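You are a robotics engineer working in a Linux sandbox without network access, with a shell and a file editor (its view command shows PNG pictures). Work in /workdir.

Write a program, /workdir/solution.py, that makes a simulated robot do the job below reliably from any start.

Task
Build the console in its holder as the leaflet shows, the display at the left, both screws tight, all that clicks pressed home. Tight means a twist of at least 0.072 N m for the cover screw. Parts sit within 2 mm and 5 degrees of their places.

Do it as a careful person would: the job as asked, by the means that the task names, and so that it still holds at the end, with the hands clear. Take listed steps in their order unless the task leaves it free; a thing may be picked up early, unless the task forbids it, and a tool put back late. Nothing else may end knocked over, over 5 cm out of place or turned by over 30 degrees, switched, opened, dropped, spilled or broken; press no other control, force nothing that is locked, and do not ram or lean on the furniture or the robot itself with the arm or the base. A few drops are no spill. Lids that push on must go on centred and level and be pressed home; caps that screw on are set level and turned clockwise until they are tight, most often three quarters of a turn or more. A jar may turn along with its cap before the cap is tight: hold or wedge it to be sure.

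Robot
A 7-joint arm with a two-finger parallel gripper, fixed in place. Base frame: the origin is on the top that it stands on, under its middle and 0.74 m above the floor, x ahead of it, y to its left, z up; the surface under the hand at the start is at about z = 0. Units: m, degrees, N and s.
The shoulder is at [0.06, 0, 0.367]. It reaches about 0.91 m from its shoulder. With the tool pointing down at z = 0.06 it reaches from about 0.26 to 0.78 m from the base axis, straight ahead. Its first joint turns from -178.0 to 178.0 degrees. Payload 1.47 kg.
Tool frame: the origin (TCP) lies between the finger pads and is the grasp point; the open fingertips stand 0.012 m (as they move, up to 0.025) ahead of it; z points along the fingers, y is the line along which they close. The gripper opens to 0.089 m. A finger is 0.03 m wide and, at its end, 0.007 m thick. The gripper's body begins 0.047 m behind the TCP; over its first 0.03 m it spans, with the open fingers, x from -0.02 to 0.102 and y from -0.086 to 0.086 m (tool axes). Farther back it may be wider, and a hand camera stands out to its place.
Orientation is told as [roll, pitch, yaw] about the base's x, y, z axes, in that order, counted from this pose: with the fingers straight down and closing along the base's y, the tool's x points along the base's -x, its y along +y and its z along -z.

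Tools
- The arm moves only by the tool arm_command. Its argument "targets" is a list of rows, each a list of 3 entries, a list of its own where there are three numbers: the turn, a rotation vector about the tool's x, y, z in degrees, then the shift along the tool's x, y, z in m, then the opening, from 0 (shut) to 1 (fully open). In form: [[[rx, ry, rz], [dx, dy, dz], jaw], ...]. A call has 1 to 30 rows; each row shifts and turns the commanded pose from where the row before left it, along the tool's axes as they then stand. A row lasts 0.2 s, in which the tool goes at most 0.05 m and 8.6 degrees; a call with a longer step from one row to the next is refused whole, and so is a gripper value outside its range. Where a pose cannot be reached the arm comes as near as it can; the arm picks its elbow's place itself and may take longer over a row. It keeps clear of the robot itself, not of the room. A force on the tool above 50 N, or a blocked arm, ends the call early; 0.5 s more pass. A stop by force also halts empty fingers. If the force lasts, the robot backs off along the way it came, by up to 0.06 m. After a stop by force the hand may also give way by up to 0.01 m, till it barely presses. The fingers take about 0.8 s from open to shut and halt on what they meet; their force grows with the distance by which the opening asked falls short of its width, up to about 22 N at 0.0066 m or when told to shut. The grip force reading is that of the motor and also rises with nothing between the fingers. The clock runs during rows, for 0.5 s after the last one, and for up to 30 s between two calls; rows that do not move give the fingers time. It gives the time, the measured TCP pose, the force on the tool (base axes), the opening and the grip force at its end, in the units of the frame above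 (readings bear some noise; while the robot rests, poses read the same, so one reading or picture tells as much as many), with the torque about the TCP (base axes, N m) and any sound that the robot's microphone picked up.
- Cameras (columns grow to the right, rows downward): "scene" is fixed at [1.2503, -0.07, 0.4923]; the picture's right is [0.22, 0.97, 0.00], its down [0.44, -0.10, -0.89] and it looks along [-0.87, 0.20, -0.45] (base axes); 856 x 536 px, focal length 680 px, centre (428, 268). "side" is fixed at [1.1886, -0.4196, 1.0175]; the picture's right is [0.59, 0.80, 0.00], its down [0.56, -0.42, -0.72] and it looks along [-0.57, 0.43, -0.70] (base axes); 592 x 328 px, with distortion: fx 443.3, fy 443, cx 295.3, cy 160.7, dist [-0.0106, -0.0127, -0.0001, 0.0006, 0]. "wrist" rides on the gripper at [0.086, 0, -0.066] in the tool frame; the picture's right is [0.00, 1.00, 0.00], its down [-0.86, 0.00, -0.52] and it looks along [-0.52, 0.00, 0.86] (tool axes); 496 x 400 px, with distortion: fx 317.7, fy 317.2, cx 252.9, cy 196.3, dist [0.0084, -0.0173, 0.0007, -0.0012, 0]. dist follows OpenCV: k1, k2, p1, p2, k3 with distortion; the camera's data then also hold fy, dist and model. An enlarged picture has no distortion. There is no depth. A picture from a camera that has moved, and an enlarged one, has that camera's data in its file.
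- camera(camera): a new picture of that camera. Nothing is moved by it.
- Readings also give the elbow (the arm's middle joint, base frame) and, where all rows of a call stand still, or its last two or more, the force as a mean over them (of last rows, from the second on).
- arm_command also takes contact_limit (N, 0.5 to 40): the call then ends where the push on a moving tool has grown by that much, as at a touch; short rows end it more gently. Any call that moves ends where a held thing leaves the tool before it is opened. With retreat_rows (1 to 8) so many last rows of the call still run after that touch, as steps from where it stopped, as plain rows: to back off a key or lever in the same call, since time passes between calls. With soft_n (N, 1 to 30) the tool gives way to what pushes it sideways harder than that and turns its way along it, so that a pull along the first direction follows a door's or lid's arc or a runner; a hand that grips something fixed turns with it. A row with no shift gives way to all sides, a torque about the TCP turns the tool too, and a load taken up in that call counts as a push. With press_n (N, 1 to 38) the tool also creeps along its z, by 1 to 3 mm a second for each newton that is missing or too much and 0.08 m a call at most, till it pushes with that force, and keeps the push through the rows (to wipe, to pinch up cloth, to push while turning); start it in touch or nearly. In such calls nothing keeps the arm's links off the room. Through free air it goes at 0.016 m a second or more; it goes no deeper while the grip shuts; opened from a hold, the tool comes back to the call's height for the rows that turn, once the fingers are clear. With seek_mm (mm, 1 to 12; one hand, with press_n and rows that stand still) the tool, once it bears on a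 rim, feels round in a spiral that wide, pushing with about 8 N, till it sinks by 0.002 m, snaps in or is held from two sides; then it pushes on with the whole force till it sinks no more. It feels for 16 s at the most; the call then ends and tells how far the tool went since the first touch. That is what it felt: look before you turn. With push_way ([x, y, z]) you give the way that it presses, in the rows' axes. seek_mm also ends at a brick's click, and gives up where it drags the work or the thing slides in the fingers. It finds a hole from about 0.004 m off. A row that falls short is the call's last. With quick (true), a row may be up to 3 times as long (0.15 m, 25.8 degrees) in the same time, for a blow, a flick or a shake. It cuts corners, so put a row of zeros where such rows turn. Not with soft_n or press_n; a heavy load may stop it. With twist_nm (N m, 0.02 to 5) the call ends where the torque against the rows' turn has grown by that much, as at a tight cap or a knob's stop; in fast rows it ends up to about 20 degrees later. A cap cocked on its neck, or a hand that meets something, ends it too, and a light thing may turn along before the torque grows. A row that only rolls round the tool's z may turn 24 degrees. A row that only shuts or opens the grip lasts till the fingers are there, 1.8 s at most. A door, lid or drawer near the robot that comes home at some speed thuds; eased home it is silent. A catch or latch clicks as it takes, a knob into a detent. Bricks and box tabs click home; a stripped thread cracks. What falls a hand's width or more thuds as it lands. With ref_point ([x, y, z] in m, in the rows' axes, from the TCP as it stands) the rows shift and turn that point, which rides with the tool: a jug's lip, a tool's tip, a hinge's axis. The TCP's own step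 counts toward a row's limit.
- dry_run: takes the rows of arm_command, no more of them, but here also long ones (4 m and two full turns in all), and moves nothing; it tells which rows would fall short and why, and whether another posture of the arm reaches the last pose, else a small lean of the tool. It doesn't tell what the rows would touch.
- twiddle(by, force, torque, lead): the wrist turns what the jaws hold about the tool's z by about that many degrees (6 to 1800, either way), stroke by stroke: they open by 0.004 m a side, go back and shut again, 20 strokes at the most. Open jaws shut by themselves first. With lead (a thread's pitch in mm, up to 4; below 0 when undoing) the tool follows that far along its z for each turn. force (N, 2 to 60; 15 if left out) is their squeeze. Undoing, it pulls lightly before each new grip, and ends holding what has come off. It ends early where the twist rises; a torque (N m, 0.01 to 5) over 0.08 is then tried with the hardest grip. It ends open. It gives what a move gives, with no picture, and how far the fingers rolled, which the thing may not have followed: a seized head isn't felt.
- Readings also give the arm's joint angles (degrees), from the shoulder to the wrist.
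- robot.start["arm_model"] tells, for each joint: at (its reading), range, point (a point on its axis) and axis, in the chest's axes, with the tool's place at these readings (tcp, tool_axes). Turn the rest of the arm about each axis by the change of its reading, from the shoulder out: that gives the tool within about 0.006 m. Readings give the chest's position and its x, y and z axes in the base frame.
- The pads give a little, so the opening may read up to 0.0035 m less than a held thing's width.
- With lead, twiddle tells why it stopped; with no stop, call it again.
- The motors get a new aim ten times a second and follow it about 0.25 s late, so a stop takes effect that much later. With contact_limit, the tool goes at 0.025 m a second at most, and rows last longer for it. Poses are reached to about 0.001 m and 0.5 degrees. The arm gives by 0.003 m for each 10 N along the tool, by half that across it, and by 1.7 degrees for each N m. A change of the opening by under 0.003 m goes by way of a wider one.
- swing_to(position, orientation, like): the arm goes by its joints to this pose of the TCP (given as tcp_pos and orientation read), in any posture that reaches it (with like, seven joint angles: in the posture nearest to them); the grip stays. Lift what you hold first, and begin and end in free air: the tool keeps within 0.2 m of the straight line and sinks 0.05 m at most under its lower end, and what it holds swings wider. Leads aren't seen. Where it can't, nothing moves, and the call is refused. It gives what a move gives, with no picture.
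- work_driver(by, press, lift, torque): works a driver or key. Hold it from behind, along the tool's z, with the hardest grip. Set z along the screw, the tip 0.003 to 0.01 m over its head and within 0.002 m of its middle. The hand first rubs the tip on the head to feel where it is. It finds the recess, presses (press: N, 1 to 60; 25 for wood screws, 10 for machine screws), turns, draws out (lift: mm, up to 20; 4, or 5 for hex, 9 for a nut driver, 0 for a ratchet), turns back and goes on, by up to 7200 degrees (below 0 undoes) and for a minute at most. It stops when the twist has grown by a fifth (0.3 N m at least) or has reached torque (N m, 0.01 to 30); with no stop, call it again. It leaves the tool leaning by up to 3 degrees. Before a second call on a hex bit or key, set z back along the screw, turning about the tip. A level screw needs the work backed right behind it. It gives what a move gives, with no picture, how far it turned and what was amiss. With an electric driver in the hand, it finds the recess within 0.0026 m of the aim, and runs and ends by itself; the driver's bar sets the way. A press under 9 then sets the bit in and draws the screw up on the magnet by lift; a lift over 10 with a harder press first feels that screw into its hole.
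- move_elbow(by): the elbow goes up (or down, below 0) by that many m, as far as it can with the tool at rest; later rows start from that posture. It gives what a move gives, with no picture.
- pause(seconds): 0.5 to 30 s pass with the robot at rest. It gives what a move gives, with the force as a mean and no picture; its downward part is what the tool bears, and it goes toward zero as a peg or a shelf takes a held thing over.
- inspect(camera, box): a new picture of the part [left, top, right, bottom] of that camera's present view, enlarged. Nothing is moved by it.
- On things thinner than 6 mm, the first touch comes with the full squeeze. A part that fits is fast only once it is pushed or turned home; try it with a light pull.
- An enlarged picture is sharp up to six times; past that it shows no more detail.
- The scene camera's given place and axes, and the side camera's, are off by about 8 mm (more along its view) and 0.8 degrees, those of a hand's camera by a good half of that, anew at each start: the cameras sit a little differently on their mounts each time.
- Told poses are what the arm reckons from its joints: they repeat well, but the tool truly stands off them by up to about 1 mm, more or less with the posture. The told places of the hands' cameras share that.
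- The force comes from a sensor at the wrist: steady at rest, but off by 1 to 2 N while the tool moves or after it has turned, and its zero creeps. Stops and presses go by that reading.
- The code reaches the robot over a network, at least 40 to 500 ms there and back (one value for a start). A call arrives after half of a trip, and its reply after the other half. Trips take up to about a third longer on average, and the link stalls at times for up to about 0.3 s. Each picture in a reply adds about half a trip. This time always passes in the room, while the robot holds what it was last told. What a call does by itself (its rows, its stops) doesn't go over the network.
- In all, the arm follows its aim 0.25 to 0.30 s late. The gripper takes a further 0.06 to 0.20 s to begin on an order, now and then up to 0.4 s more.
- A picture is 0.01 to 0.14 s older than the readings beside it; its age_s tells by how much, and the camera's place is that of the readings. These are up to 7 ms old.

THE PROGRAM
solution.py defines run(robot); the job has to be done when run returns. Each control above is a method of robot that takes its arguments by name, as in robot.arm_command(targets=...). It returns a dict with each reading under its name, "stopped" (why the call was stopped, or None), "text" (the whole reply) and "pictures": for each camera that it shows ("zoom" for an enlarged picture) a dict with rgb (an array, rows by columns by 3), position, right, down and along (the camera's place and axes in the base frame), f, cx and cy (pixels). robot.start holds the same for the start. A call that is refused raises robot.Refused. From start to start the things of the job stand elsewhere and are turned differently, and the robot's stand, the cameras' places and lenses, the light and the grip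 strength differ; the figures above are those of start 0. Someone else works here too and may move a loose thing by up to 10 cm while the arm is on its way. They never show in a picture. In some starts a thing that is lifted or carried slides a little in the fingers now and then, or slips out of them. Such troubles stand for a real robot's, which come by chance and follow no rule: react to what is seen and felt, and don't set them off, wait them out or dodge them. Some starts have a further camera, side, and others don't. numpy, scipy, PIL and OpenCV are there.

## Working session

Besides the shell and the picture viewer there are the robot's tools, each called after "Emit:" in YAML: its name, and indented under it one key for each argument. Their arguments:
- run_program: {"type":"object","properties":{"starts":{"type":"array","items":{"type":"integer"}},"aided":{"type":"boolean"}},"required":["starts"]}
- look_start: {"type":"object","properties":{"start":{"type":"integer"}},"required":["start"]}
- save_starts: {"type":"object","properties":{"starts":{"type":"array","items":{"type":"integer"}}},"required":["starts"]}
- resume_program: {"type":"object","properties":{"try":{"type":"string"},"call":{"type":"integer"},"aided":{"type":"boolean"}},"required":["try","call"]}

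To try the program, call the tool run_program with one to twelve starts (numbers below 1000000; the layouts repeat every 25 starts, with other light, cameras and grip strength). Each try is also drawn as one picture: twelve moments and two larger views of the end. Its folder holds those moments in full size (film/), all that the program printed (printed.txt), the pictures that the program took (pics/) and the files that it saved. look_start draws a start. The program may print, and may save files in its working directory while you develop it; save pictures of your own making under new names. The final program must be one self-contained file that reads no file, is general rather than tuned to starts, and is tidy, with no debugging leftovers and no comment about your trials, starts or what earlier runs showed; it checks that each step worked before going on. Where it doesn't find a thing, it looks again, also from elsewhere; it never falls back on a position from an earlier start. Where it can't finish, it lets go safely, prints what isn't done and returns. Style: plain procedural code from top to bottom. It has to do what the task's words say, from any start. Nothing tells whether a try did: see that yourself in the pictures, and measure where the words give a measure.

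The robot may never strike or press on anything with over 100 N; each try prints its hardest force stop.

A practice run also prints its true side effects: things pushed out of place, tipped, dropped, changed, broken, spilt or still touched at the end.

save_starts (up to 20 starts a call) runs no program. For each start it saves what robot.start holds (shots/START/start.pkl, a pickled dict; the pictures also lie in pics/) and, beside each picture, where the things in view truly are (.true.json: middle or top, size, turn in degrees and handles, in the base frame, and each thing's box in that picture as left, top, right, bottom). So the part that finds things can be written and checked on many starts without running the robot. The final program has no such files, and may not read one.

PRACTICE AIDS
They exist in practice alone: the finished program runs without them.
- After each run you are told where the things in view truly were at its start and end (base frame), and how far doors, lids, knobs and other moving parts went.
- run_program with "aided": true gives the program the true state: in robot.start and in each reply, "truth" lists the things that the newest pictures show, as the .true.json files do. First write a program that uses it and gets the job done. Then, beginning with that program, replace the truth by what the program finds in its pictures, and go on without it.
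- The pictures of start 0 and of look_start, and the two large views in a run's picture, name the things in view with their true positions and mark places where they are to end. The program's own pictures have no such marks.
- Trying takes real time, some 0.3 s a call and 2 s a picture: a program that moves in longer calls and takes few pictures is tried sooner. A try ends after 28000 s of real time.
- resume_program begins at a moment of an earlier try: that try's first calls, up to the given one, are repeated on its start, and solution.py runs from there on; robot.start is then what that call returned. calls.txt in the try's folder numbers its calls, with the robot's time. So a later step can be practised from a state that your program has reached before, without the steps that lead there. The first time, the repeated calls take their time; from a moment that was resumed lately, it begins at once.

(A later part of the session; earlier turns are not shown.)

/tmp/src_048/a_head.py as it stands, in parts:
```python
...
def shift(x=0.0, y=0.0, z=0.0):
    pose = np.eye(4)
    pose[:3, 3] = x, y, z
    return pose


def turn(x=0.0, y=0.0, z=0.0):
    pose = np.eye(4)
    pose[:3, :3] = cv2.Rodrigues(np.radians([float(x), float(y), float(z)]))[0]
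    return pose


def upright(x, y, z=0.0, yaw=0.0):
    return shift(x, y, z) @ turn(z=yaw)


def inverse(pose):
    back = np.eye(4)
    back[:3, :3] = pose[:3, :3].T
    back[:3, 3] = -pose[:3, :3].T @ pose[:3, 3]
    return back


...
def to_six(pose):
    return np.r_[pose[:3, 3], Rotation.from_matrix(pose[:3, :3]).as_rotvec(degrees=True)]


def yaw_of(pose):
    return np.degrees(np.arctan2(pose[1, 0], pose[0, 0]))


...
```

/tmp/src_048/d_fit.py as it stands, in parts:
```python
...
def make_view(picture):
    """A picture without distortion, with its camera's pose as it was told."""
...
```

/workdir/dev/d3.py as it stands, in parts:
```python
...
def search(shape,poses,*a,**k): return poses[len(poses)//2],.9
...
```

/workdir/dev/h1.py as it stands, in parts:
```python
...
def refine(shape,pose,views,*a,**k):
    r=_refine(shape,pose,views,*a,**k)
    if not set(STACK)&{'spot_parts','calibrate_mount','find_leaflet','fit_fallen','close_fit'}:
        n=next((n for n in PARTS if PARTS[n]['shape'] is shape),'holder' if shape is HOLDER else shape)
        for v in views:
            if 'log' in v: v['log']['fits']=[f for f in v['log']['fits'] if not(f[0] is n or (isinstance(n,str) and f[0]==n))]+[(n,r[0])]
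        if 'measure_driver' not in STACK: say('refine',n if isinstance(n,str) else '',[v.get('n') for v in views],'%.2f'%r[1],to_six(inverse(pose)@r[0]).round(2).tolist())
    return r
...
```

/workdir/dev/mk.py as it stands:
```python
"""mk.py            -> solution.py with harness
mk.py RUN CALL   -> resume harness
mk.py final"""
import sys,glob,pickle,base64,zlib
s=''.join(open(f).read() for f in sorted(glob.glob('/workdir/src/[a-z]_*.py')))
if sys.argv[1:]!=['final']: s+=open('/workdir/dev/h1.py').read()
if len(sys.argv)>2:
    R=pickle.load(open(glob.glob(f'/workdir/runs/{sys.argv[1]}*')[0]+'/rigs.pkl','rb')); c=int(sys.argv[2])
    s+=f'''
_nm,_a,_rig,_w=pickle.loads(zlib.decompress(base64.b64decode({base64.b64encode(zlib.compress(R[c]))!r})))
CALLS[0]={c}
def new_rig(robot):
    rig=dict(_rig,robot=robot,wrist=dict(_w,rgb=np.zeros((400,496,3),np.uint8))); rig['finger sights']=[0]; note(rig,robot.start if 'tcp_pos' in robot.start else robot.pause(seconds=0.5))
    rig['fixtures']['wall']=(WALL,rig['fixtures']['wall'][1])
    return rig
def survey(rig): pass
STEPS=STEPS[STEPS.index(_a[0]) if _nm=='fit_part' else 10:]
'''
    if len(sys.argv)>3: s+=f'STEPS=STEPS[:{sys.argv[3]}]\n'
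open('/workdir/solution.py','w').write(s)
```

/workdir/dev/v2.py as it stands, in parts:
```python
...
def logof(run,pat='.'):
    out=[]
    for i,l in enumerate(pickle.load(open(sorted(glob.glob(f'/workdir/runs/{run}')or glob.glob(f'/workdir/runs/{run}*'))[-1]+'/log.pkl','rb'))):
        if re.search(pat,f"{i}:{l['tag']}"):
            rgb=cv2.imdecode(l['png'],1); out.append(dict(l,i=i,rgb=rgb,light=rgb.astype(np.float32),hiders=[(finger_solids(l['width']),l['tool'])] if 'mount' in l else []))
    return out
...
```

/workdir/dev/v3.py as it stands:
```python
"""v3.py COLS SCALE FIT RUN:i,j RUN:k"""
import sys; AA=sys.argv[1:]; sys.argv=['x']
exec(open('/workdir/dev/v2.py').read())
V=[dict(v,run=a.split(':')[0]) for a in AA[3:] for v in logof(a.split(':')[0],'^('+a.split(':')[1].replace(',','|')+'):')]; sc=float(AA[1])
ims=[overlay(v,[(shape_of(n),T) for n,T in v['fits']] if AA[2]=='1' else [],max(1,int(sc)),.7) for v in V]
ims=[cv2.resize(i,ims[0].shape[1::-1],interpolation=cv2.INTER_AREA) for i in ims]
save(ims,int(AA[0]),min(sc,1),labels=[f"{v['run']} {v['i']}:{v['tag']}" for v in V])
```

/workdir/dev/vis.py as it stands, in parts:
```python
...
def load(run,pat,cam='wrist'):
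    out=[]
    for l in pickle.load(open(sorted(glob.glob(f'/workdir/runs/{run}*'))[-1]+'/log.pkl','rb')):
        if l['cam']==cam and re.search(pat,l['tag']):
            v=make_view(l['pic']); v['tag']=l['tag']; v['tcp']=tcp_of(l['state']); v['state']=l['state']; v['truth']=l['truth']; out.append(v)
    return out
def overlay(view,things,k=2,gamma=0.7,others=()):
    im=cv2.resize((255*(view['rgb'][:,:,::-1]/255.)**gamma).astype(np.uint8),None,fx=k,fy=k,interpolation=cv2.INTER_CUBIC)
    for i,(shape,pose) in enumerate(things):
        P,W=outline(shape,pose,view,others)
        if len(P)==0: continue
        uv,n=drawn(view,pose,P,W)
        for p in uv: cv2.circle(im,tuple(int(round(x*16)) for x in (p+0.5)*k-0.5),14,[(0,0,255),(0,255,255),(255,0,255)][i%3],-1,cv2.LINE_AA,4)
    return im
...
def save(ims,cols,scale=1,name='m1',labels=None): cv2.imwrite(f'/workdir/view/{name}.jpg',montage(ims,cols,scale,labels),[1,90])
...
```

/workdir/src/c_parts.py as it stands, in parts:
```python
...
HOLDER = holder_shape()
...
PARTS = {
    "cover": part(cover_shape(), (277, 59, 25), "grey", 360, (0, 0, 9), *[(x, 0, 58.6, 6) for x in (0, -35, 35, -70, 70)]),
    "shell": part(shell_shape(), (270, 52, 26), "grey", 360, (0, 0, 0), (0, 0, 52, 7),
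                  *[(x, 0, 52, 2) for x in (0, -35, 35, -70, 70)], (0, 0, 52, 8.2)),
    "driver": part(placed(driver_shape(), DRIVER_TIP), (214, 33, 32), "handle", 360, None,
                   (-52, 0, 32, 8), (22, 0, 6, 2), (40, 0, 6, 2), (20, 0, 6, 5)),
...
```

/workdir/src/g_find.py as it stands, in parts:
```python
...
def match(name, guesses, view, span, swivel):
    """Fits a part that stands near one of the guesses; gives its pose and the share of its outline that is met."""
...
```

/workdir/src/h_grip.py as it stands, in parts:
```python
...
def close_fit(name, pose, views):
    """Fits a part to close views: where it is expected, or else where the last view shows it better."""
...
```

Emit:
run_program:
  starts: [200,201,202,203,204,205,206,207]

```text
start 200: the program ran to its end; ended at 1498 s after 938 calls; force stops 0; side effects: none; picture: runs/052_start200/film.png
truly, at the start (base frame, m): console shell middle [0.235, 0.291, 0.013], turned -93.0 degrees; display board middle [0.158, 0.011, 0.008], turned 71.0 degrees; key board middle [0.357, -0.049, 0.017], turned 45.0 degrees; console cover middle [0.538, 0.21, 0.013], turned -4.0 degrees; green button middle [0.707, 0.077, 0.011], turned -99.0 degrees; yellow button middle [0.581, -0.098, 0.011], turned 97.0 degrees; red button middle [0.587, 0.298, 0.011], turned 78.0 degrees; cover screw middle [0.798, 0.135, 0.017], turned 0.0 degrees; cover screw middle [0.72, 0.155, 0.009], turned -165.0 degrees; beeper middle [0.442, 0.045, 0.008], turned -129.0 degrees; display window middle [0.066, 0.275, 0.005], turned -83.0 degrees; speed knob middle [0.763, 0.082, 0.008], turned 44.0 degrees; safety tag middle [0.583, 0.006, 0.012], turned 49.0 degrees
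truly, at the end (base frame, m): console shell middle [0.47, 0.1, 0.021], turned 0.0 degrees; display board middle [0.402, 0.101, 0.023], turned 0.0 degrees; key board middle [0.505, 0.1, 0.032], turned 0.0 degrees; console cover middle [0.47, 0.1, 0.029], turned 0.0 degrees; green button middle [0.469, 0.1, 0.033], turned -100.0 degrees; yellow button middle [0.49, 0.1, 0.033], turned 112.0 degrees; red button middle [0.511, 0.1, 0.033], turned 48.0 degrees; cover screw middle [0.594, 0.1, 0.032], turned -40.0 degrees; beeper middle [0.573, 0.1, 0.019], turned 141.0 degrees; display window middle [0.402, 0.1, 0.039], turned 180.0 degrees; speed knob middle [0.537, 0.1, 0.046], turned 87.0 degrees; safety tag middle [0.571, 0.1, 0.049], turned 0.0 degrees; cross screwdriver middle [0.755, 0.288, 0.008], turned 177.0 degrees; console leaflet middle [0.516, 0.465, 0.133], turned -2.0 degrees
The shell slipped out of the hand.
The display board slipped out of the hand.
The driver slipped out of the hand.
The left screw is tight: it bore 0.19 N m.
The right screw is tight: it bore 0.17 N m.
The console is built.

start 201: the program ran to its end; ended at 2238 s after 1515 calls; force stops 0; side effects: none; picture: runs/052_start201/film.png
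truly, at the start (base frame, m): console shell middle [0.112, 0.298, 0.013], turned 101.0 degrees; display board middle [0.44, 0.335, 0.008], turned -134.0 degrees; key board middle [0.301, 0.166, 0.017], turned 58.0 degrees; console cover middle [0.128, 0.622, 0.013], turned 86.0 degrees; green button middle [0.412, 0.478, 0.011], turned 49.0 degrees; yellow button middle [0.252, 0.694, 0.011], turned -171.0 degrees; red button middle [0.221, 0.706, 0.011], turned -10.0 degrees; cover screw middle [0.295, 0.735, 0.009], turned -163.0 degrees; cover screw middle [0.247, 0.64, 0.009], turned -27.0 degrees; beeper middle [0.443, 0.08, 0.008], turned -166.0 degrees; display window middle [0.236, 0.058, 0.005], turned 85.0 degrees; speed knob middle [0.345, 0.483, 0.008], turned -134.0 degrees; safety tag middle [0.199, 0.556, 0.012], turned -104.0 degrees; cross screwdriver middle [0.041, 0.641, 0.015], turned -94.0 degrees; console leaflet middle [-0.119, 0.527, 0.133], turned 90.0 degrees
truly, at the end (base frame, m): console shell middle [0.25, 0.419, 0.021], turned 90.0 degrees; display board middle [0.249, 0.351, 0.023], turned 90.0 degrees; key board middle [0.25, 0.455, 0.032], turned 90.0 degrees; console cover middle [0.25, 0.419, 0.029], turned 90.0 degrees; green button middle [0.25, 0.419, 0.033], turned 79.0 degrees; yellow button middle [0.25, 0.44, 0.033], turned -156.0 degrees; red button middle [0.25, 0.461, 0.033], turned 5.0 degrees; cover screw middle [0.25, 0.543, 0.032], turned -166.0 degrees; cover screw middle [0.25, 0.295, 0.032], turned -29.0 degrees; beeper middle [0.25, 0.522, 0.019], turned -91.0 degrees; display window middle [0.315, 0.323, 0.007], turned 80.0 degrees; speed knob middle [0.345, 0.483, 0.008], turned -134.0 degrees; safety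 tag middle [0.199, 0.556, 0.012], turned -104.0 degrees; cross screwdriver middle [0.042, 0.641, 0.015], turned -94.0 degrees
The left screw is tight: it bore 0.18 N m.
The right screw is tight: it bore 0.16 N m.
The window slipped out of the hand.
Stopped because the window could not be picked up. Not done: window, knob, safety tag.

start 202: the program ran to its end; ended at 1311 s after 981 calls; force stops 0; side effects: none; picture: runs/052_start202/film.png
truly, at the start (base frame, m): console shell middle [0.198, 0.435, 0.013], turned 5.0 degrees; display board middle [0.352, 0.054, 0.008], turned -173.0 degrees; key board middle [0.243, 0.342, 0.017], turned -170.0 degrees; console cover middle [0.633, 0.373, 0.013], turned -1.0 degrees; green button middle [0.429, 0.33, 0.011], turned -152.0 degrees; yellow button middle [0.639, 0.279, 0.011], turned 26.0 degrees; red button middle [0.716, 0.219, 0.011], turned -97.0 degrees; cover screw middle [0.748, 0.285, 0.017], turned 0.0 degrees; cover screw middle [0.653, 0.217, 0.009], turned -17.0 degrees; beeper middle [0.313, 0.171, 0.008], turned 121.0 degrees; display window middle [-0.006, 0.281, 0.005], turned 55.0 degrees; speed knob middle [0.521, 0.132, 0.008], turned -89.0 degrees; safety tag middle [0.712, 0.171, 0.012], turned -43.0 degrees; console leaflet middle [0.398, 0.592, 0.133], turned 0.0 degrees; cross screwdriver middle [0.708, 0.452, 0.015], turned -179.0 degrees
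truly, at the end (base frame, m): console shell middle [0.419, 0.25, 0.021], turned 0.0 degrees; display board middle [0.352, 0.25, 0.023], turned 0.0 degrees; key board middle [0.455, 0.25, 0.032], turned 0.0 degrees; console cover middle [0.419, 0.25, 0.029], turned 0.0 degrees; green button middle [0.419, 0.25, 0.033], turned 164.0 degrees; yellow button middle [0.44, 0.25, 0.033], turned -4.0 degrees; red button middle [0.461, 0.25, 0.033], turned -112.0 degrees; cover screw middle [0.543, 0.25, 0.032], turned -179.0 degrees; beeper middle [0.522, 0.25, 0.019], turned 91.0 degrees; display window middle [0.351, 0.25, 0.039], turned 0.0 degrees; speed knob middle [0.487, 0.25, 0.046], turned -104.0 degrees; safety tag middle [0.52, 0.249, 0.049], turned 0.0 degrees; cross screwdriver middle [0.707, 0.45, 0.015], turned 180.0 degrees; console leaflet middle [0.398, 0.592, 0.133], turned 0.0 degrees
The shell slipped out of the hand.
The right screw slipped out of the hand.
The left screw is tight: it bore 0.18 N m.
The right screw is tight: it bore 0.21 N m.
The console is built.

start 203: the program ran to its end; ended at 1442 s after 1014 calls; force stops 0; side effects: none; picture: runs/052_start203/film.png
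truly, at the start (base frame, m): console shell middle [0.435, 0.062, 0.013], turned -177.0 degrees; display board middle [0.254, -0.014, 0.008], turned 176.0 degrees; key board middle [0.348, -0.24, 0.017], turned 177.0 degrees; console cover middle [0.722, -0.197, 0.013], turned -45.0 degrees; green button middle [0.471, -0.256, 0.011], turned -110.0 degrees; yellow button middle [0.587, -0.045, 0.011], turned -164.0 degrees; red button middle [0.39, -0.155, 0.011], turned 33.0 degrees; cover screw middle [0.591, -0.292, 0.009], turned 1.0 degrees; cover screw middle [0.629, -0.319, 0.009], turned 44.0 degrees; beeper middle [0.323, 0.187, 0.008], turned -77.0 degrees; display window middle [0.258, 0.234, 0.005], turned -126.0 degrees; speed knob middle [0.666, -0.027, 0.008], turned -2.0 degrees; safety tag middle [0.539, -0.313, 0.012], turned -91.0 degrees; console leaflet middle [0.752, 0.105, 0.133], turned -42.0 degrees
truly, at the end (base frame, m): console shell middle [0.473, -0.12, 0.021], turned -45.0 degrees; display board middle [0.426, -0.072, 0.023], turned -45.0 degrees; key board middle [0.499, -0.146, 0.032], turned -45.0 degrees; console cover middle [0.473, -0.12, 0.029], turned -45.0 degrees; green button middle [0.473, -0.121, 0.033], turned -125.0 degrees; yellow button middle [0.488, -0.135, 0.033], turned 151.0 degrees; red button middle [0.503, -0.15, 0.033], turned 18.0 degrees; cover screw middle [0.386, -0.032, 0.032], turned -38.0 degrees; cover screw middle [0.561, -0.208, 0.032], turned 10.0 degrees; display window middle [0.425, -0.072, 0.039], turned 135.0 degrees; speed knob middle [0.521, -0.169, 0.046], turned -47.0 degrees; safety tag middle [0.545, -0.192, 0.049], turned -45.0 degrees; cross screwdriver middle [0.793, -0.147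, 0.015], turned 135.0 degrees; console leaflet middle [0.752, 0.105, 0.133], turned -42.0 degrees
The shell slipped out of the hand.
The display board slipped out of the hand.
The cover slipped out of the hand.
The left screw is tight: it bore 0.22 N m.
The right screw is tight: it bore 0.18 N m.
The driver slipped out of the hand.
The window slipped out of the hand.
The console is built.

start 204: the program ran to its end; ended at 1312 s after 947 calls; force stops 0; side effects: none; picture: runs/052_start204/film.png
truly, at the start (base frame, m): console shell middle [0.467, -0.379, 0.013], turned 128.0 degrees; display board middle [0.605, -0.015, 0.008], turned 110.0 degrees; key board middle [0.8, -0.288, 0.017], turned 102.0 degrees; console cover middle [0.263, -0.049, 0.013], turned 131.0 degrees; green button middle [0.394, 0.078, 0.011], turned -153.0 degrees; yellow button middle [0.407, -0.179, 0.011], turned 17.0 degrees; red button middle [0.312, 0.124, 0.011], turned 56.0 degrees; cover screw middle [0.299, 0.09, 0.009], turned 173.0 degrees; cover screw middle [0.341, 0.18, 0.009], turned 145.0 degrees; beeper middle [0.669, -0.447, 0.008], turned 24.0 degrees; display window middle [0.607, -0.316, 0.005], turned -171.0 degrees; speed knob middle [0.49, 0.038, 0.008], turned -144.0 degrees; safety tag middle [0.519, 0.145, 0.012], turned 132.0 degrees; cross screwdriver middle [0.191, -0.135, 0.015], turned -40.0 degrees
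truly, at the end (base frame, m): console shell middle [0.445, -0.092, 0.021], turned 135.0 degrees; display board middle [0.493, -0.14, 0.023], turned 135.0 degrees; key board middle [0.42, -0.067, 0.032], turned 135.0 degrees; console cover middle [0.445, -0.092, 0.029], turned 135.0 degrees; green button middle [0.445, -0.093, 0.033], turned 147.0 degrees; yellow button middle [0.43, -0.078, 0.033], turned 2.0 degrees; red button middle [0.415, -0.063, 0.033], turned -34.0 degrees; cover screw middle [0.357, -0.004, 0.032], turned 50.0 degrees; beeper middle [0.372, -0.019, 0.019], turned 9.0 degrees; display window middle [0.493, -0.14, 0.039], turned 135.0 degrees; speed knob middle [0.397, -0.044, 0.046], turned 171.0 degrees; safety tag middle [0.374, -0.021, 0.049], turned 135.0 degrees; cross screwdriver middle [0.19, -0.132, 0.015], turned -41.0 degrees; console leaflet middle [0.192, -0.346, 0.133], turned 133.0 degrees
The shell slipped out of the hand.
The key board slipped out of the hand.
The left screw is tight: it bore 0.17 N m.
The right screw is tight: it bore 0.18 N m.
The console is built.

start 205: the program ran to its end; ended at 1315 s after 859 calls; force stops 0; side effects: none; picture: runs/052_start205/film.png
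truly, at the start (base frame, m): console shell middle [0.634, -0.317, 0.013], turned -175.0 degrees; display board middle [0.766, -0.015, 0.008], turned -109.0 degrees; key board middle [0.767, -0.133, 0.017], turned 176.0 degrees; console cover middle [0.275, -0.248, 0.013], turned 180.0 degrees; green button middle [0.53, -0.253, 0.011], turned 8.0 degrees; yellow button middle [0.412, -0.305, 0.011], turned 96.0 degrees; red button middle [0.568, -0.244, 0.011], turned 162.0 degrees; cover screw middle [0.224, -0.146, 0.009], turned -51.0 degrees; cover screw middle [0.334, -0.085, 0.009], turned 168.0 degrees; beeper middle [0.561, 0.001, 0.008], turned 82.0 degrees; display window middle [0.873, -0.058, 0.005], turned 82.0 degrees; speed knob middle [0.397, -0.004, 0.008], turned 120.0 degrees; safety tag middle [0.448, -0.249, 0.012], turned 139.0 degrees; cross screwdriver middle [0.246, -0.359, 0.015], turned -12.0 degrees; console leaflet middle [0.482, -0.52, 0.133], turned -179.0 degrees
truly, at the end (base frame, m): console shell middle [0.48, -0.15, 0.021], turned -180.0 degrees; display board middle [0.547, -0.151, 0.023], turned -180.0 degrees; key board middle [0.443, -0.15, 0.032], turned -180.0 degrees; console cover middle [0.479, -0.15, 0.029], turned -180.0 degrees; green button middle [0.479, -0.15, 0.033], turned 8.0 degrees; yellow button middle [0.458, -0.15, 0.033], turned -174.0 degrees; red button middle [0.437, -0.15, 0.033], turned -168.0 degrees; cover screw middle [0.604, -0.15, 0.032], turned -35.0 degrees; cover screw middle [0.356, -0.15, 0.032], turned -144.0 degrees; beeper middle [0.377, -0.15, 0.019], turned 82.0 degrees; display window middle [0.547, -0.15, 0.039], turned 0.0 degrees; speed knob middle [0.411, -0.15, 0.046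], turned 121.0 degrees; safety tag middle [0.378, -0.151, 0.049], turned 180.0 degrees; cross screwdriver middle [0.247, -0.358, 0.015], turned -13.0 degrees; console leaflet middle [0.482, -0.52, 0.133], turned -179.0 degrees
The left screw is tight: it bore 0.14 N m.
The right screw is tight: it bore 0.14 N m.
The console is built.

start 206: the program ran to its end; ended at 1174 s after 865 calls; force stops 0; side effects: none; picture: runs/052_start206/film.png
truly, at the start (base frame, m): console shell middle [0.496, 0.114, 0.013], turned -49.0 degrees; display board middle [0.374, 0.086, 0.008], turned -148.0 degrees; key board middle [0.316, -0.143, 0.017], turned 52.0 degrees; console cover middle [0.664, -0.171, 0.013], turned -46.0 degrees; green button middle [0.52, -0.009, 0.011], turned 104.0 degrees; yellow button middle [0.625, -0.366, 0.011], turned 89.0 degrees; red button middle [0.641, -0.008, 0.011], turned 169.0 degrees; cover screw middle [0.591, -0.393, 0.009], turned -158.0 degrees; cover screw middle [0.466, -0.388, 0.009], turned -86.0 degrees; beeper middle [0.333, 0.194, 0.008], turned 140.0 degrees; display window middle [0.199, 0.029, 0.005], turned 5.0 degrees; speed knob middle [0.606, -0.271, 0.008], turned -59.0 degrees; safety tag middle [0.383, -0.184, 0.012], turned -33.0 degrees
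truly, at the end (base frame, m): console shell middle [0.473, -0.12, 0.021], turned -45.0 degrees; display board middle [0.425, -0.072, 0.023], turned -45.0 degrees; key board middle [0.499, -0.145, 0.032], turned -45.0 degrees; console cover middle [0.473, -0.12, 0.029], turned -45.0 degrees; green button middle [0.473, -0.119, 0.033], turned 60.0 degrees; yellow button middle [0.488, -0.134, 0.033], turned 88.0 degrees; red button middle [0.503, -0.149, 0.033], turned 154.0 degrees; cover screw middle [0.561, -0.208, 0.032], turned 172.0 degrees; display window middle [0.425, -0.072, 0.039], turned -45.0 degrees; speed knob middle [0.521, -0.167, 0.046], turned -74.0 degrees; safety tag middle [0.545, -0.191, 0.049], turned -45.0 degrees; cross screwdriver middle [0.742, -0.107, 0.008], turned 135.0 degrees; console leaflet middle [0.813, 0.047, 0.133], turned -49.0 degrees
The driver slipped out of the hand.
The driver slipped out of the hand.
The left screw is tight: it bore 0.16 N m.
The right screw is tight: it bore 0.15 N m.
The console is built.

start 207: the program ran to its end; ended at 1344 s after 885 calls; force stops 0; side effects: none; picture: runs/052_start207/film.png
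truly, at the start (base frame, m): console shell middle [0.172, 0.367, 0.013], turned 168.0 degrees; display board middle [0.265, 0.037, 0.008], turned -119.0 degrees; key board middle [0.426, 0.099, 0.017], turned 22.0 degrees; console cover middle [0.7, 0.327, 0.013], turned 2.0 degrees; green button middle [0.545, 0.119, 0.011], turned 30.0 degrees; yellow button middle [0.657, 0.234, 0.011], turned -129.0 degrees; red button middle [0.445, 0.349, 0.011], turned -124.0 degrees; cover screw middle [0.732, 0.195, 0.009], turned 58.0 degrees; cover screw middle [0.666, 0.186, 0.009], turned -115.0 degrees; beeper middle [0.26, 0.116, 0.008], turned 78.0 degrees; display window middle [0.138, 0.248, 0.005], turned -137.0 degrees; speed knob middle [0.671, 0.116, 0.008], turned -22.0 degrees; safety tag middle [0.772, 0.198, 0.012], turned -158.0 degrees; console leaflet middle [0.399, 0.553, 0.133], turned 4.0 degrees; cross screwdriver middle [0.715, 0.407, 0.015], turned 178.0 degrees
truly, at the end (base frame, m): console shell middle [0.47, 0.2, 0.021], turned 0.0 degrees; display board middle [0.402, 0.199, 0.023], turned 0.0 degrees; key board middle [0.505, 0.2, 0.032], turned 0.0 degrees; console cover middle [0.47, 0.2, 0.029], turned 0.0 degrees; green button middle [0.469, 0.2, 0.033], turned 16.0 degrees; yellow button middle [0.49, 0.2, 0.033], turned -144.0 degrees; red button middle [0.511, 0.2, 0.033], turned -169.0 degrees; cover screw middle [0.594, 0.2, 0.032], turned -84.0 degrees; beeper middle [0.573, 0.2, 0.019], turned 3.0 degrees; display window middle [0.402, 0.2, 0.039], turned 180.0 degrees; speed knob middle [0.537, 0.2, 0.046], turned -36.0 degrees; safety tag middle [0.571, 0.199, 0.049], turned 180.0 degrees; cross screwdriver middle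 [0.715, 0.405, 0.015], turned 177.0 degrees; console leaflet middle [0.399, 0.553, 0.133], turned 4.0 degrees
The left screw is tight: it bore 0.19 N m.
The right screw is tight: it bore 0.19 N m.
The console is built.
```

```bash
cd /workdir; ls runs/052_start201/pics | grep png | wc -l; ls runs/052_start201/pics | grep png | tail -3; python - <<'E'
L=[l.split() for l in open('/workdir/runs/052_start201/calls.txt')]
s=''; 
for l in L[780:1200]:
    s+={'arm_command':'a','inspect':'i','camera':'C','swing_to':'s'}.get(l[-1],'?')
    if int(l[0])%60==0: s+=f'\n{l[0]} {l[1]} '
print(s)
E
cat runs/052_start201/pics/$(ls runs/052_start201/pics | grep json | tail -1) | head -c 700
```

```text
698
996_zoom.png
997_zoom.png
998_zoom.png
aaaaaaaaaaaasaCiaiaasaaaaaaaaaassaCiaaaaaaassaiaiaaaiasaiaaa
840 1438.2 aaaaaaassaiaiasaiaiaaaiasaiaaaaaaaaaaasaiaiaaaiassaaCiiiiiii
900 1518.8 iisaCiiiiiiiiiasaiaiasaaCiiiiiiiiisaCiiiiiiiiiasaiaiasaaCiii
960 1590.8 iiiiiisaCiiiiiiiiiasaiaiasaaCiiiiiiiiisaCiiiiiiiiiasaisaaCii
1020 1664.3 iiiiiiisaCiiiiiiiiisaCiiiiiiiiisaCiiiiiiiiisaCiiiiiiiiisaCii
1080 1722.9 iiiiiiisaCiiiiiiiiisaCiiiiiiiiisaCiiiiiiiiisaCiiiiiiiiisaCii
1140 1774.9 iiiiiiisaCiiiiiiiiisaCiiiiiiiiisaCiiiiiiiiisaCiiiiiiiiiasais
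1200 1853.9 
{"position": [0.339, 0.3575, 0.4006], "right": [0.7852, -0.6194, -0.0014], "down": [-0.6171, -0.7825, 0.0838], "along": [-0.053, -0.0649, -0.9965], "f": 856.9, "cx": -170.4, "cy": -161.2, "age_s": 0.05}
```

View /workdir/runs/052_start201/film.png

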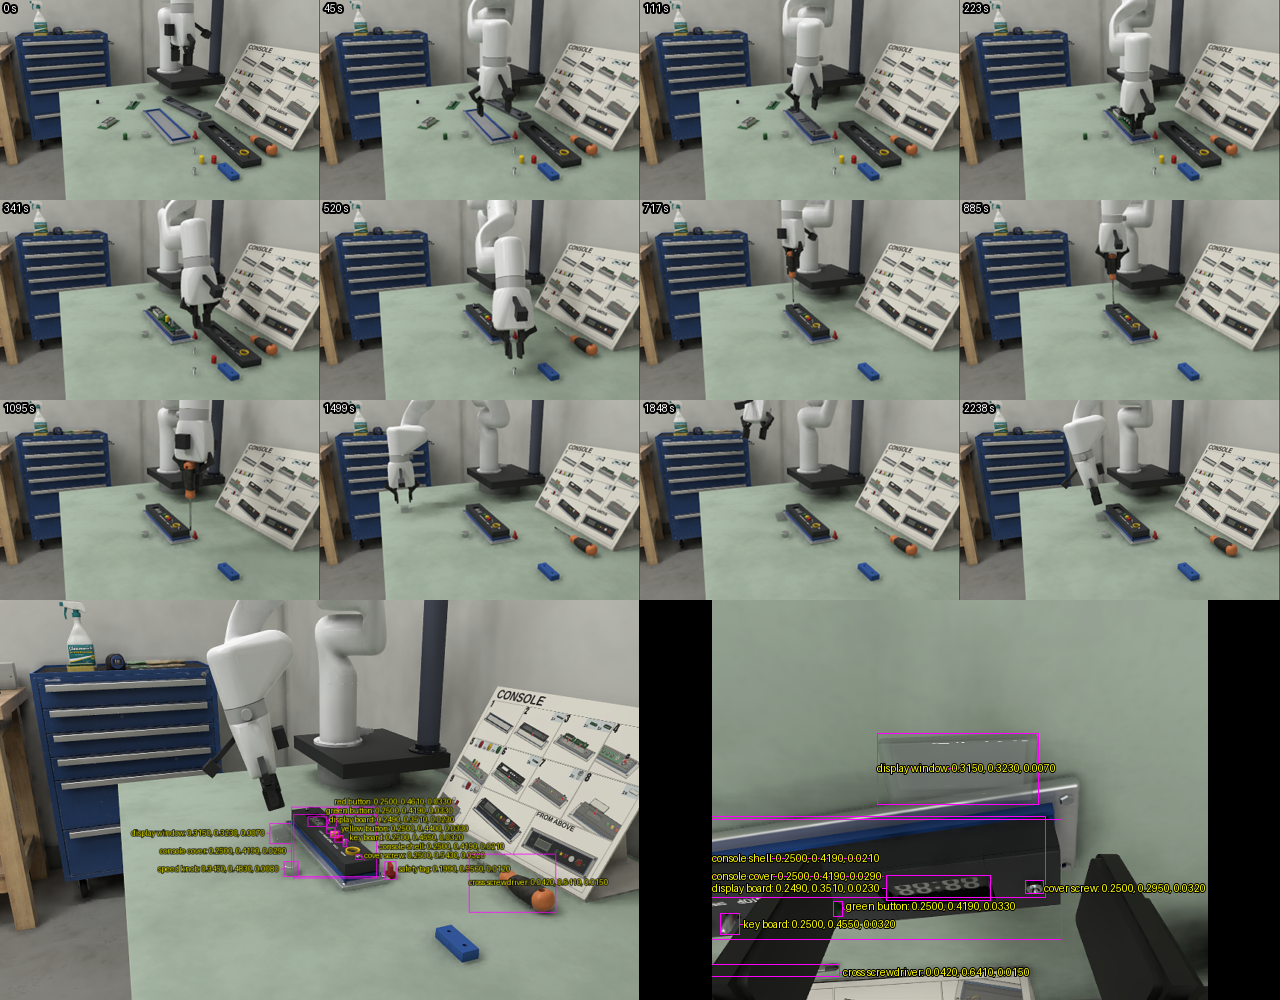

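```bash
cd /workdir; cat > dev/v5.py <<'E'
"""v5.py RUN FROM TO COLS SCALE : close views (not panoramas) of a clean run"""
import sys,os,cv2,json,glob,numpy as np
r=glob.glob('/workdir/runs/'+sys.argv[1]+'*')[0]; a,b,cols,sc=int(sys.argv[2]),int(sys.argv[3]),int(sys.argv[4]),float(sys.argv[5])
L={int(l.split()[0]):l.split()[-1] for l in open(r+'/calls.txt') if l.split()[0].isdigit()}
files=sorted(glob.glob(r+'/pics/*.png'),key=lambda f:int(os.path.basename(f).split('_')[0]))
ims=[]
for f in files:
    n=int(os.path.basename(f).split('_')[0])
    if a<=n<=b and 'zoom' in f and L.get(n-1) not in('inspect','camera'):
        im=cv2.resize(cv2.imread(f),(int(496*sc),int(400*sc)),interpolation=cv2.INTER_AREA); p=json.load(open(f[:-4]+'.json'))['position']
        cv2.putText(im,'%d %d,%d,%d'%(n,*[1000*x for x in p]),(3,14),0,.45,(0,255,255),1); ims.append(im)
while len(ims)%cols: ims.append(0*ims[0])
cv2.imwrite('/workdir/view/m1.jpg',np.vstack([np.hstack(ims[i:i+cols]) for i in range(0,len(ims),cols)])); print(len(ims))
E
python dev/v5.py 052_start201 845 1520 6 0.5
```

```text
96
```

View /workdir/view/m1.jpg

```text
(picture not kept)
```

```bash
cd /workdir; cp solution.py old/final_052.py; python dev/mk.py
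```

```text
(no output)
```

Emit:
run_program:
  starts: [201]

```text
start 201: the program ran to its end; ended at 961 s after 664 calls; force stops 0; side effects: none; picture: runs/053_start201/film.png
truly, at the start (base frame, m): console shell middle [0.112, 0.298, 0.013], turned 101.0 degrees; display board middle [0.44, 0.335, 0.008], turned -134.0 degrees; key board middle [0.301, 0.166, 0.017], turned 58.0 degrees; console cover middle [0.128, 0.622, 0.013], turned 86.0 degrees; green button middle [0.412, 0.478, 0.011], turned 49.0 degrees; yellow button middle [0.252, 0.694, 0.011], turned -171.0 degrees; red button middle [0.221, 0.706, 0.011], turned -10.0 degrees; cover screw middle [0.295, 0.735, 0.009], turned -163.0 degrees; cover screw middle [0.247, 0.64, 0.009], turned -27.0 degrees; beeper middle [0.443, 0.08, 0.008], turned -166.0 degrees; display window middle [0.236, 0.058, 0.005], turned 85.0 degrees; speed knob middle [0.345, 0.483, 0.008], turned -134.0 degrees; safety tag middle [0.199, 0.556, 0.012], turned -104.0 degrees; cross screwdriver middle [0.041, 0.641, 0.015], turned -94.0 degrees; console leaflet middle [-0.119, 0.527, 0.133], turned 90.0 degrees
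truly, at the end (base frame, m): console shell middle [0.251, 0.42, 0.021], turned 90.0 degrees; display board middle [0.251, 0.352, 0.023], turned 90.0 degrees; key board middle [0.251, 0.456, 0.032], turned 90.0 degrees; console cover middle [0.128, 0.622, 0.013], turned 86.0 degrees; green button middle [0.251, 0.42, 0.033], turned 79.0 degrees; yellow button middle [0.251, 0.441, 0.033], turned -150.0 degrees; red button middle [0.409, 0.315, 0.011], turned 146.0 degrees; cover screw middle [0.295, 0.735, 0.009], turned -163.0 degrees; cover screw middle [0.247, 0.64, 0.009], turned -27.0 degrees; beeper middle [0.251, 0.523, 0.019], turned -92.0 degrees; display window middle [0.236, 0.058, 0.005], turned 85.0 degrees; speed knob middle [0.345, 0.483, 0.008], turned -134.0 degrees; safety tag middle [0.199, 0.556, 0.012], turned -104.0 degrees
The red button slipped out of the hand.
Stopped because the red button would not go into its seat. Not done: red button, cover, left screw, right screw, tightening the screws, window, knob, safety tag.
calls 664 time 961 cpu 78 odd 2
```

```bash
cd /workdir; n=$(grep -n "fit_part  red button" runs/053_start201/trace.txt | head -1 | cut -d: -f1); tail -n +$n runs/053_start201/trace.txt | grep -v "travel\|panorama\|unknown" | cut -c1-150 | head -60;  tail -n +$n runs/053_start201/trace.txt | grep "offer ->" | awk '{print $NF}' | tr '\n' ' '
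```

```text
 229  344.3 fit_part  red button
 229  344.3   fetch  red button ((<-0.0 0.0 33.8 y180.0 t0.0> 14 1.43) (<0.0 -0.0 33.8 y-0.0 t0.0> 14 0.00409))
 229  344.3     relocate  red button ((<-0.0 0.0 33.8 y180.0 t0.0> 14 1.43) (<0.0 -0.0 33.8 y-0.0 t0.0> 14 0.00409))
 229  344.3       plan_move  red button  -> ((<220.4 706.6 -0.0 y0.0 t0.0> <-0.0 -3.1 36.1 y90.0 t15.0> 14) <409.3 314.5 0.0 y-35.2 t0.0>)
 229  344.3       take  red button <220.4 706.6 -0.0 y0.0 t0.0> <-0.0 -3.1 36.1 y90.0 t15.0> 14
 230  346.9         approach  red button <220.4 706.6 -0.0 y0.0 t0.0> <-0.0 -3.1 36.1 y90.0 t15.0>
 233  349.8           close_fit red button <220.4 706.6 -0.0 y0.0 t0.0> ()[44] -> (<220.4 706.7 -0.8 y0.0 t0.0> 0.98)
 235  352.2           close_fit red button <220.4 706.7 -0.8 y0.0 t0.0> ( )[44, 45] -> (<220.8 706.8 -0.8 y0.0 t0.0> 0.835)
 235  352.2         approach -> <220.8 706.8 -0.8 y0.0 t0.0>
 239  358.4         refine red button [46] 0.95 [0.09, -0.51, 0.0, 0.03, 0.07, 0.0]
 239  358.4       take -> True F[-0.   0.   0.1] w13.6
 239  358.4       set_down  <409.3 314.5 0.0 y-35.2 t0.0>
 243  364.5         check_grip  
 243  364.5           refine red button [47] 0.96 [-0.0, -0.01, 0.03, -0.17, 0.11, -0.04]
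 243  364.5         check_grip -> None [ -6.2  -0.1  36.1 119.1 119.5  15.8]
 243  364.5         lower  <407.3 311.7 36.5 y55.0 t15.0> -> None F[-0.7 -0.3  2.2] w13.6
 251  376.1         release  <409.3 314.5 0.0 y-35.2 t0.0> -> None F[-0.2 -0.1 -0.4] w22.7
 253  379.7       set_down -> True
 253  379.7     relocate -> None
 253  379.7     take  red button <409.3 314.5 0.0 y39.8 t0.0> <0.0 -0.0 33.8 y-0.0 t0.0> 14
 255  382.2       approach  red button <409.3 314.5 0.0 y39.8 t0.0> <0.0 -0.0 33.8 y-0.0 t0.0>
 258  385.3         close_fit red button <409.3 314.5 0.0 y39.8 t0.0> ()[48] -> (<409.1 314.4 -0.9 y39.8 t0.0> 0.984)
 260  387.8         close_fit red button <409.1 314.4 -0.9 y39.8 t0.0> ( )[48, 49] -> (<409.2 314.3 -1.3 y39.8 t0.0> 0.939)
 260  387.8       approach -> <409.2 314.3 -1.3 y39.8 t0.0>
 264  393.6       refine red button [50] 0.95 [-0.24, 0.15, 0.0, 0.02, -0.04, -0.0]
 264  393.6     take -> True F[ 0. -0.  0.] w14.0
 264  393.6   fetch -> None
 264  393.6   put_in  red button
 267  398.3       !STOP arm_command stopped in row 1: the held thing left the tool; the commanded pose is now the measured one
 267  398.3   put_in -> False
 267  398.3   fell_into_seat  red button
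 267  398.3     lies_in_seat  red button
 270  402.6       looks_seated  red button 0.65
 273  404.8         refine red button [51, 52] 0.48 [-0.09, 0.0, -0.66, 0.0, 0.0, 0.0]
 273  404.8         refine red button [51, 52] 0.49 [0.0, -0.03, -0.09, -0.0, -0.0, 0.0]
 273  404.8         refine red button [51, 52] 0.47 [-0.12, 0.02, -0.24, 0.0, -0.0, -0.0]
 273  404.8         refine red button [51, 52] 0.51 [-0.1, 0.07, -0.12, -0.0, -0.0, 0.0]
 273  404.8         refine red button [51, 52] 0.44 [0.17, 0.1, 0.57, -0.0, 0.0, 0.0]
 273  404.8         refine red button [51, 52] 0.38 [-0.65, -0.01, -0.85, 0.77, 0.53, 0.0]
 273  404.8       looks_seated -> False
 273  404.8     lies_in_seat -> False
 273  404.8   fell_into_seat -> False
 273  404.8   fetch  red button ((<-0.0 0.0 33.8 y180.0 t0.0> 14 1.43) (<0.0 -0.0 33.8 y-0.0 t0.0> 14 0.00409))
 273  404.8     look_near  red button <248.5 463.6 26.4 y90.1 t0.0> 0
 298  420.5       spotted red button <378.8 393.1 -0.0 y0.0 t0.0>
 298  420.5       refine red button [53, 54] 0.56 [-0.55, 0.38, 1.5, 0.0, -0.0, 0.0]
 298  420.5       fit_fallen  ( ) red button <248.5 463.6 26.4 y90.1 t0.0> -> (<375.2 393.7 1.9 y-0.0 t9.9> 0.586)
 298  420.5       fit_fallen  ( ) toppled red button <248.5 463.6 26.4 y90.1 t0.0> -> (<252.9 461.7 9.6 y3.7 t9.6> 0.451)
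 298  420.5     look_near -> (red button <378.8 393.1 -0.0 y0.0 t0.0>)
 298  420.5     take  red button <378.8 393.1 -0.0 y45.0 t0.0> <0.0 -0.0 33.8 y-0.0 t0.0> 14
 299  448.4       approach  red button <378.8 393.1 -0.0 y45.0 t0.0> <0.0 -0.0 33.8 y-0.0 t0.0>
 302  451.3         close_fit red button <378.8 393.1 -0.0 y45.0 t0.0> ()[55] -> (<377.9 393.2 1.6 y45.0 t0.0> 0.624)
 304  453.7         close_fit red button <377.9 393.2 1.6 y45.0 t0.0> ( )[55, 56] -> (<377.9 393.1 1.2 y45.0 t0.0> 0.657)
 304  453.7       approach -> <377.9 393.1 1.2 y45.0 t0.0>
 308  460.1       refine red button [57] 0.68 [-0.3, -0.07, -0.0, 0.02, -0.01, 0.0]
 308  460.1     take -> True F[ 0.1 -0.1  0. ] w14.0
 308  460.1   fetch -> None
 308  460.1   put_in  red button
 311  465.2     offer  red button (0 0)
 312  465.2       check_grip  
6.34 6.43 6.35 6.34 6.31 6.16 6.79 6.83 6.82 6.77 6.74 7 6.51 6.66 6.52 6.43 6.49 6.47 6.09 6.54 6.46 6.23 6.25 6.36 
```

```bash
cd /workdir; python dev/v3.py 3 0.8 0 053_start201:48,49,50,55,56,57
```

```text
(no output)
```

View /workdir/view/m1.jpg

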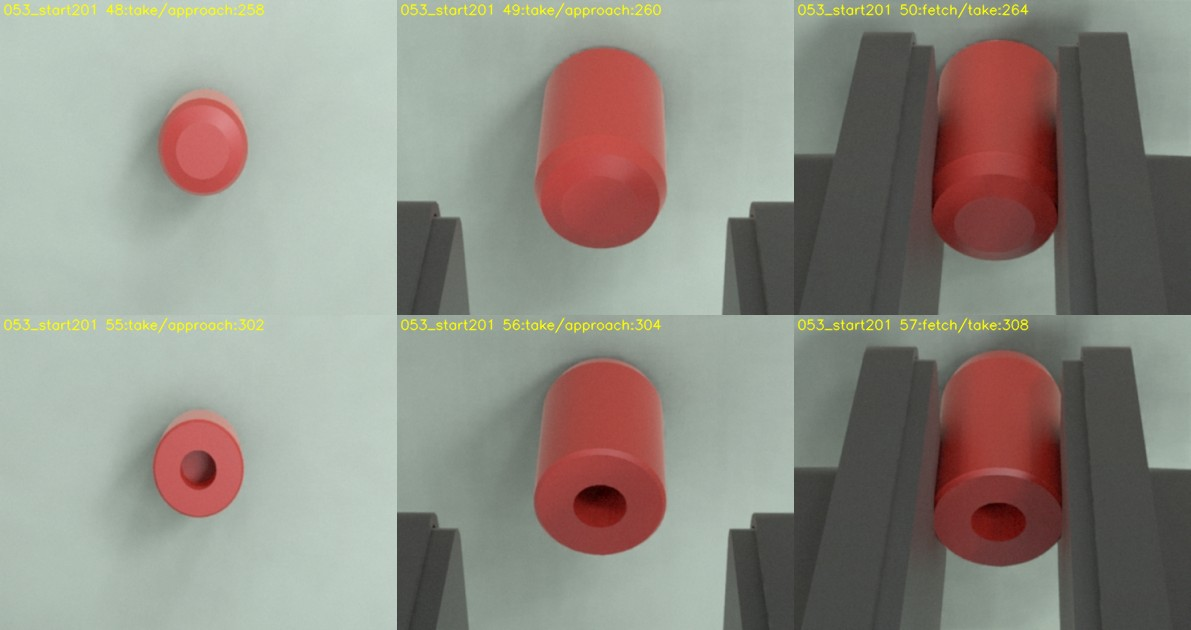

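```bash
cd /workdir; cat > dev/slips.py <<'E'
import glob,re,collections
C=collections.defaultdict(list); n=0; ns=0
for f in sorted(glob.glob('/workdir/runs/0[2-9]*/trace.txt')):
    L=open(f).read().splitlines(); held=None; n+=1; any_=False
    pr=open(f.replace('trace','printed')).read(); m=re.search(r'Stopped because (.*?)\. Not',pr)
    for i,l in enumerate(L):
        k=re.search(r' take  (.*?) <',l)
        if k: held=k.group(1)
        if 'held thing left' in l:
            any_=True
            later=any(re.match(r'\s*\d+\s+[\d.]+ (fit_part|tighten_screws) ->',x) for x in L[i:])
            C[held].append((f.split('/')[3],later))
    ns+=any_
print(n,ns)
for k,v in C.items(): print(k,len(v),[r for r,ok in v if not ok])
E
python dev/slips.py; cat dev/drops.py | head -40
```

```text
98 28
display board 2 ['037_start60']
key board 7 []
shell 10 ['039_start90']
driver 19 ['037_start65', '037_start65', '037_start65', '048_start113', '049_start137']
safety tag 1 ['039_start76']
cover 4 []
toppled beeper 1 []
green button 1 []
window 5 []
right screw 1 []
yellow button 2 []
red button 1 ['053_start201']

# ---- practice: the fingers are opened on purpose
_carry=carry; DONE=set(); RNG=[None]
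def carry(rig,goal):
    n=rig['holding']
    if n in DONE or n not in THINGS or not set(STACK)&{'put_in','put_driver_back'}: return _carry(rig,goal)
    DONE.add(n); R=RNG[0]; kind=R.choice(KINDS) if n!='driver' else 'off'
    if kind=='none': return _carry(rig,goal)
    now=rig['tool']@rig['held']; goal=rig['holder']@upright(R.uniform(-90,90),0,0,0) if n=='driver' else goal
    at=shift(z=70)@now if kind=='table' else shift(z=R.uniform(0,1)*(72-goal[2,3]))@goal if kind=='seat' else upright(*goal[:2,3]+R.uniform(-25,25,2),78,yaw_of(now if n=='driver' else goal)+R.uniform(-15,15))
    if _carry(rig,at):
        say('DROP',n,kind,short(at)); set_fingers(rig,rig['width']+12); set_fingers(rig,0); OUT.append(kind)
    return still_held(rig)
OUT=[]
def _run(robot):
    rig=new_rig(robot); survey(rig); RNG[0]=np.random.default_rng(int(abs(rig['holder'][0,3])*1000))
    for n in STEPS:
        OUT.clear(); c=CALLS[0]
        try:
            if n in PARTS: fit_part(rig,n)
            else: put_driver_back(rig,rig['poses']['driver'])
            print(n[:12],*OUT,'ok',c,end='; ')
        except (RuntimeError,robot.Refused) as e:
            print(n[:12],*OUT,'FAIL',c,e,end='; '); say('FAIL',n,e)
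            try: stand_clear(rig)
            except RuntimeError as e: print(e); return
            if n in('shell','key board','cover'): return
KINDS=['seat','seat','off','table']
```

```bash
cd /workdir; export OMP_NUM_THREADS=1 OPENBLAS_NUM_THREADS=1; cat > dev/d9.py <<'E'
import sys,json; sys.argv=['x']
exec(open('/workdir/dev/v2.py').read())
L=logof('053_start201','^48:')[0]; fix=inverse(L['told'])@L['pose']
def pic(n):
    f=glob.glob(f'/workdir/runs/052_start201/pics/{n}_*.png')[0]; p=json.load(open(f[:-4]+'.json')); p['rgb']=cv2.imread(f)[...,::-1].copy()
    v=make_view(p); v['pose']=v['told']@fix; return v
sh=PARTS['window']['shape']; ims=[]
H=upright(250,419,8,90)
for pair in ((982,984),(1296,1298)):
    V=[pic(n) for n in pair]
    for v in V: v['hiders']=[(HOLDER,H),(PARTS['cover']['shape'],H@shift(z=9))]
    fits=[]
    for r in range(-12,13,4):
        for p in (-4,0,4):
            T=upright(315,323,7,80)@turn(r,p)@shift(z=-5); T=search(sh,[T],V,(3,3,3))[0]
            fits.append(refine(sh,T,V,(3,3,4,3,3,3),reach=1.5))
    T,s=max(fits,key=lambda f:f[1]); print(s,to_six(inverse(upright(315,323,0,80))@T).round(1),[refine(sh,T,[v],(3,3,4,3,3,3))[1] for v in V])
    print(close_fit('window',T,V[:1])[1],close_fit('window',T,V)[1])
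    U=upright(*T[:2,3],0,yaw_of(T)); print('flat',close_fit('window',U,V[:1])[1],close_fit('window',U,V)[1])
ims=[overlay(v,[(sh,T)],1,.7) for v in V]+[overlay(v,[],1,.7) for v in V]
save(ims,2,1)
E
python dev/d9.py
```

```text
0.65984696 [ 0.4  3.6  1.8  9.4 -0.1 -0. ] [np.float32(0.8230448), np.float32(0.71376526)]
0.8273401 0.65971524
flat 0.5292308 0.45498896
0.66778255 [ 0.2  3.6  1.6  9.6 -0.2 -0.1] [np.float32(0.80560017), np.float32(0.7206676)]
0.8061993 0.6618939
flat 0.49478492 0.3806744
```

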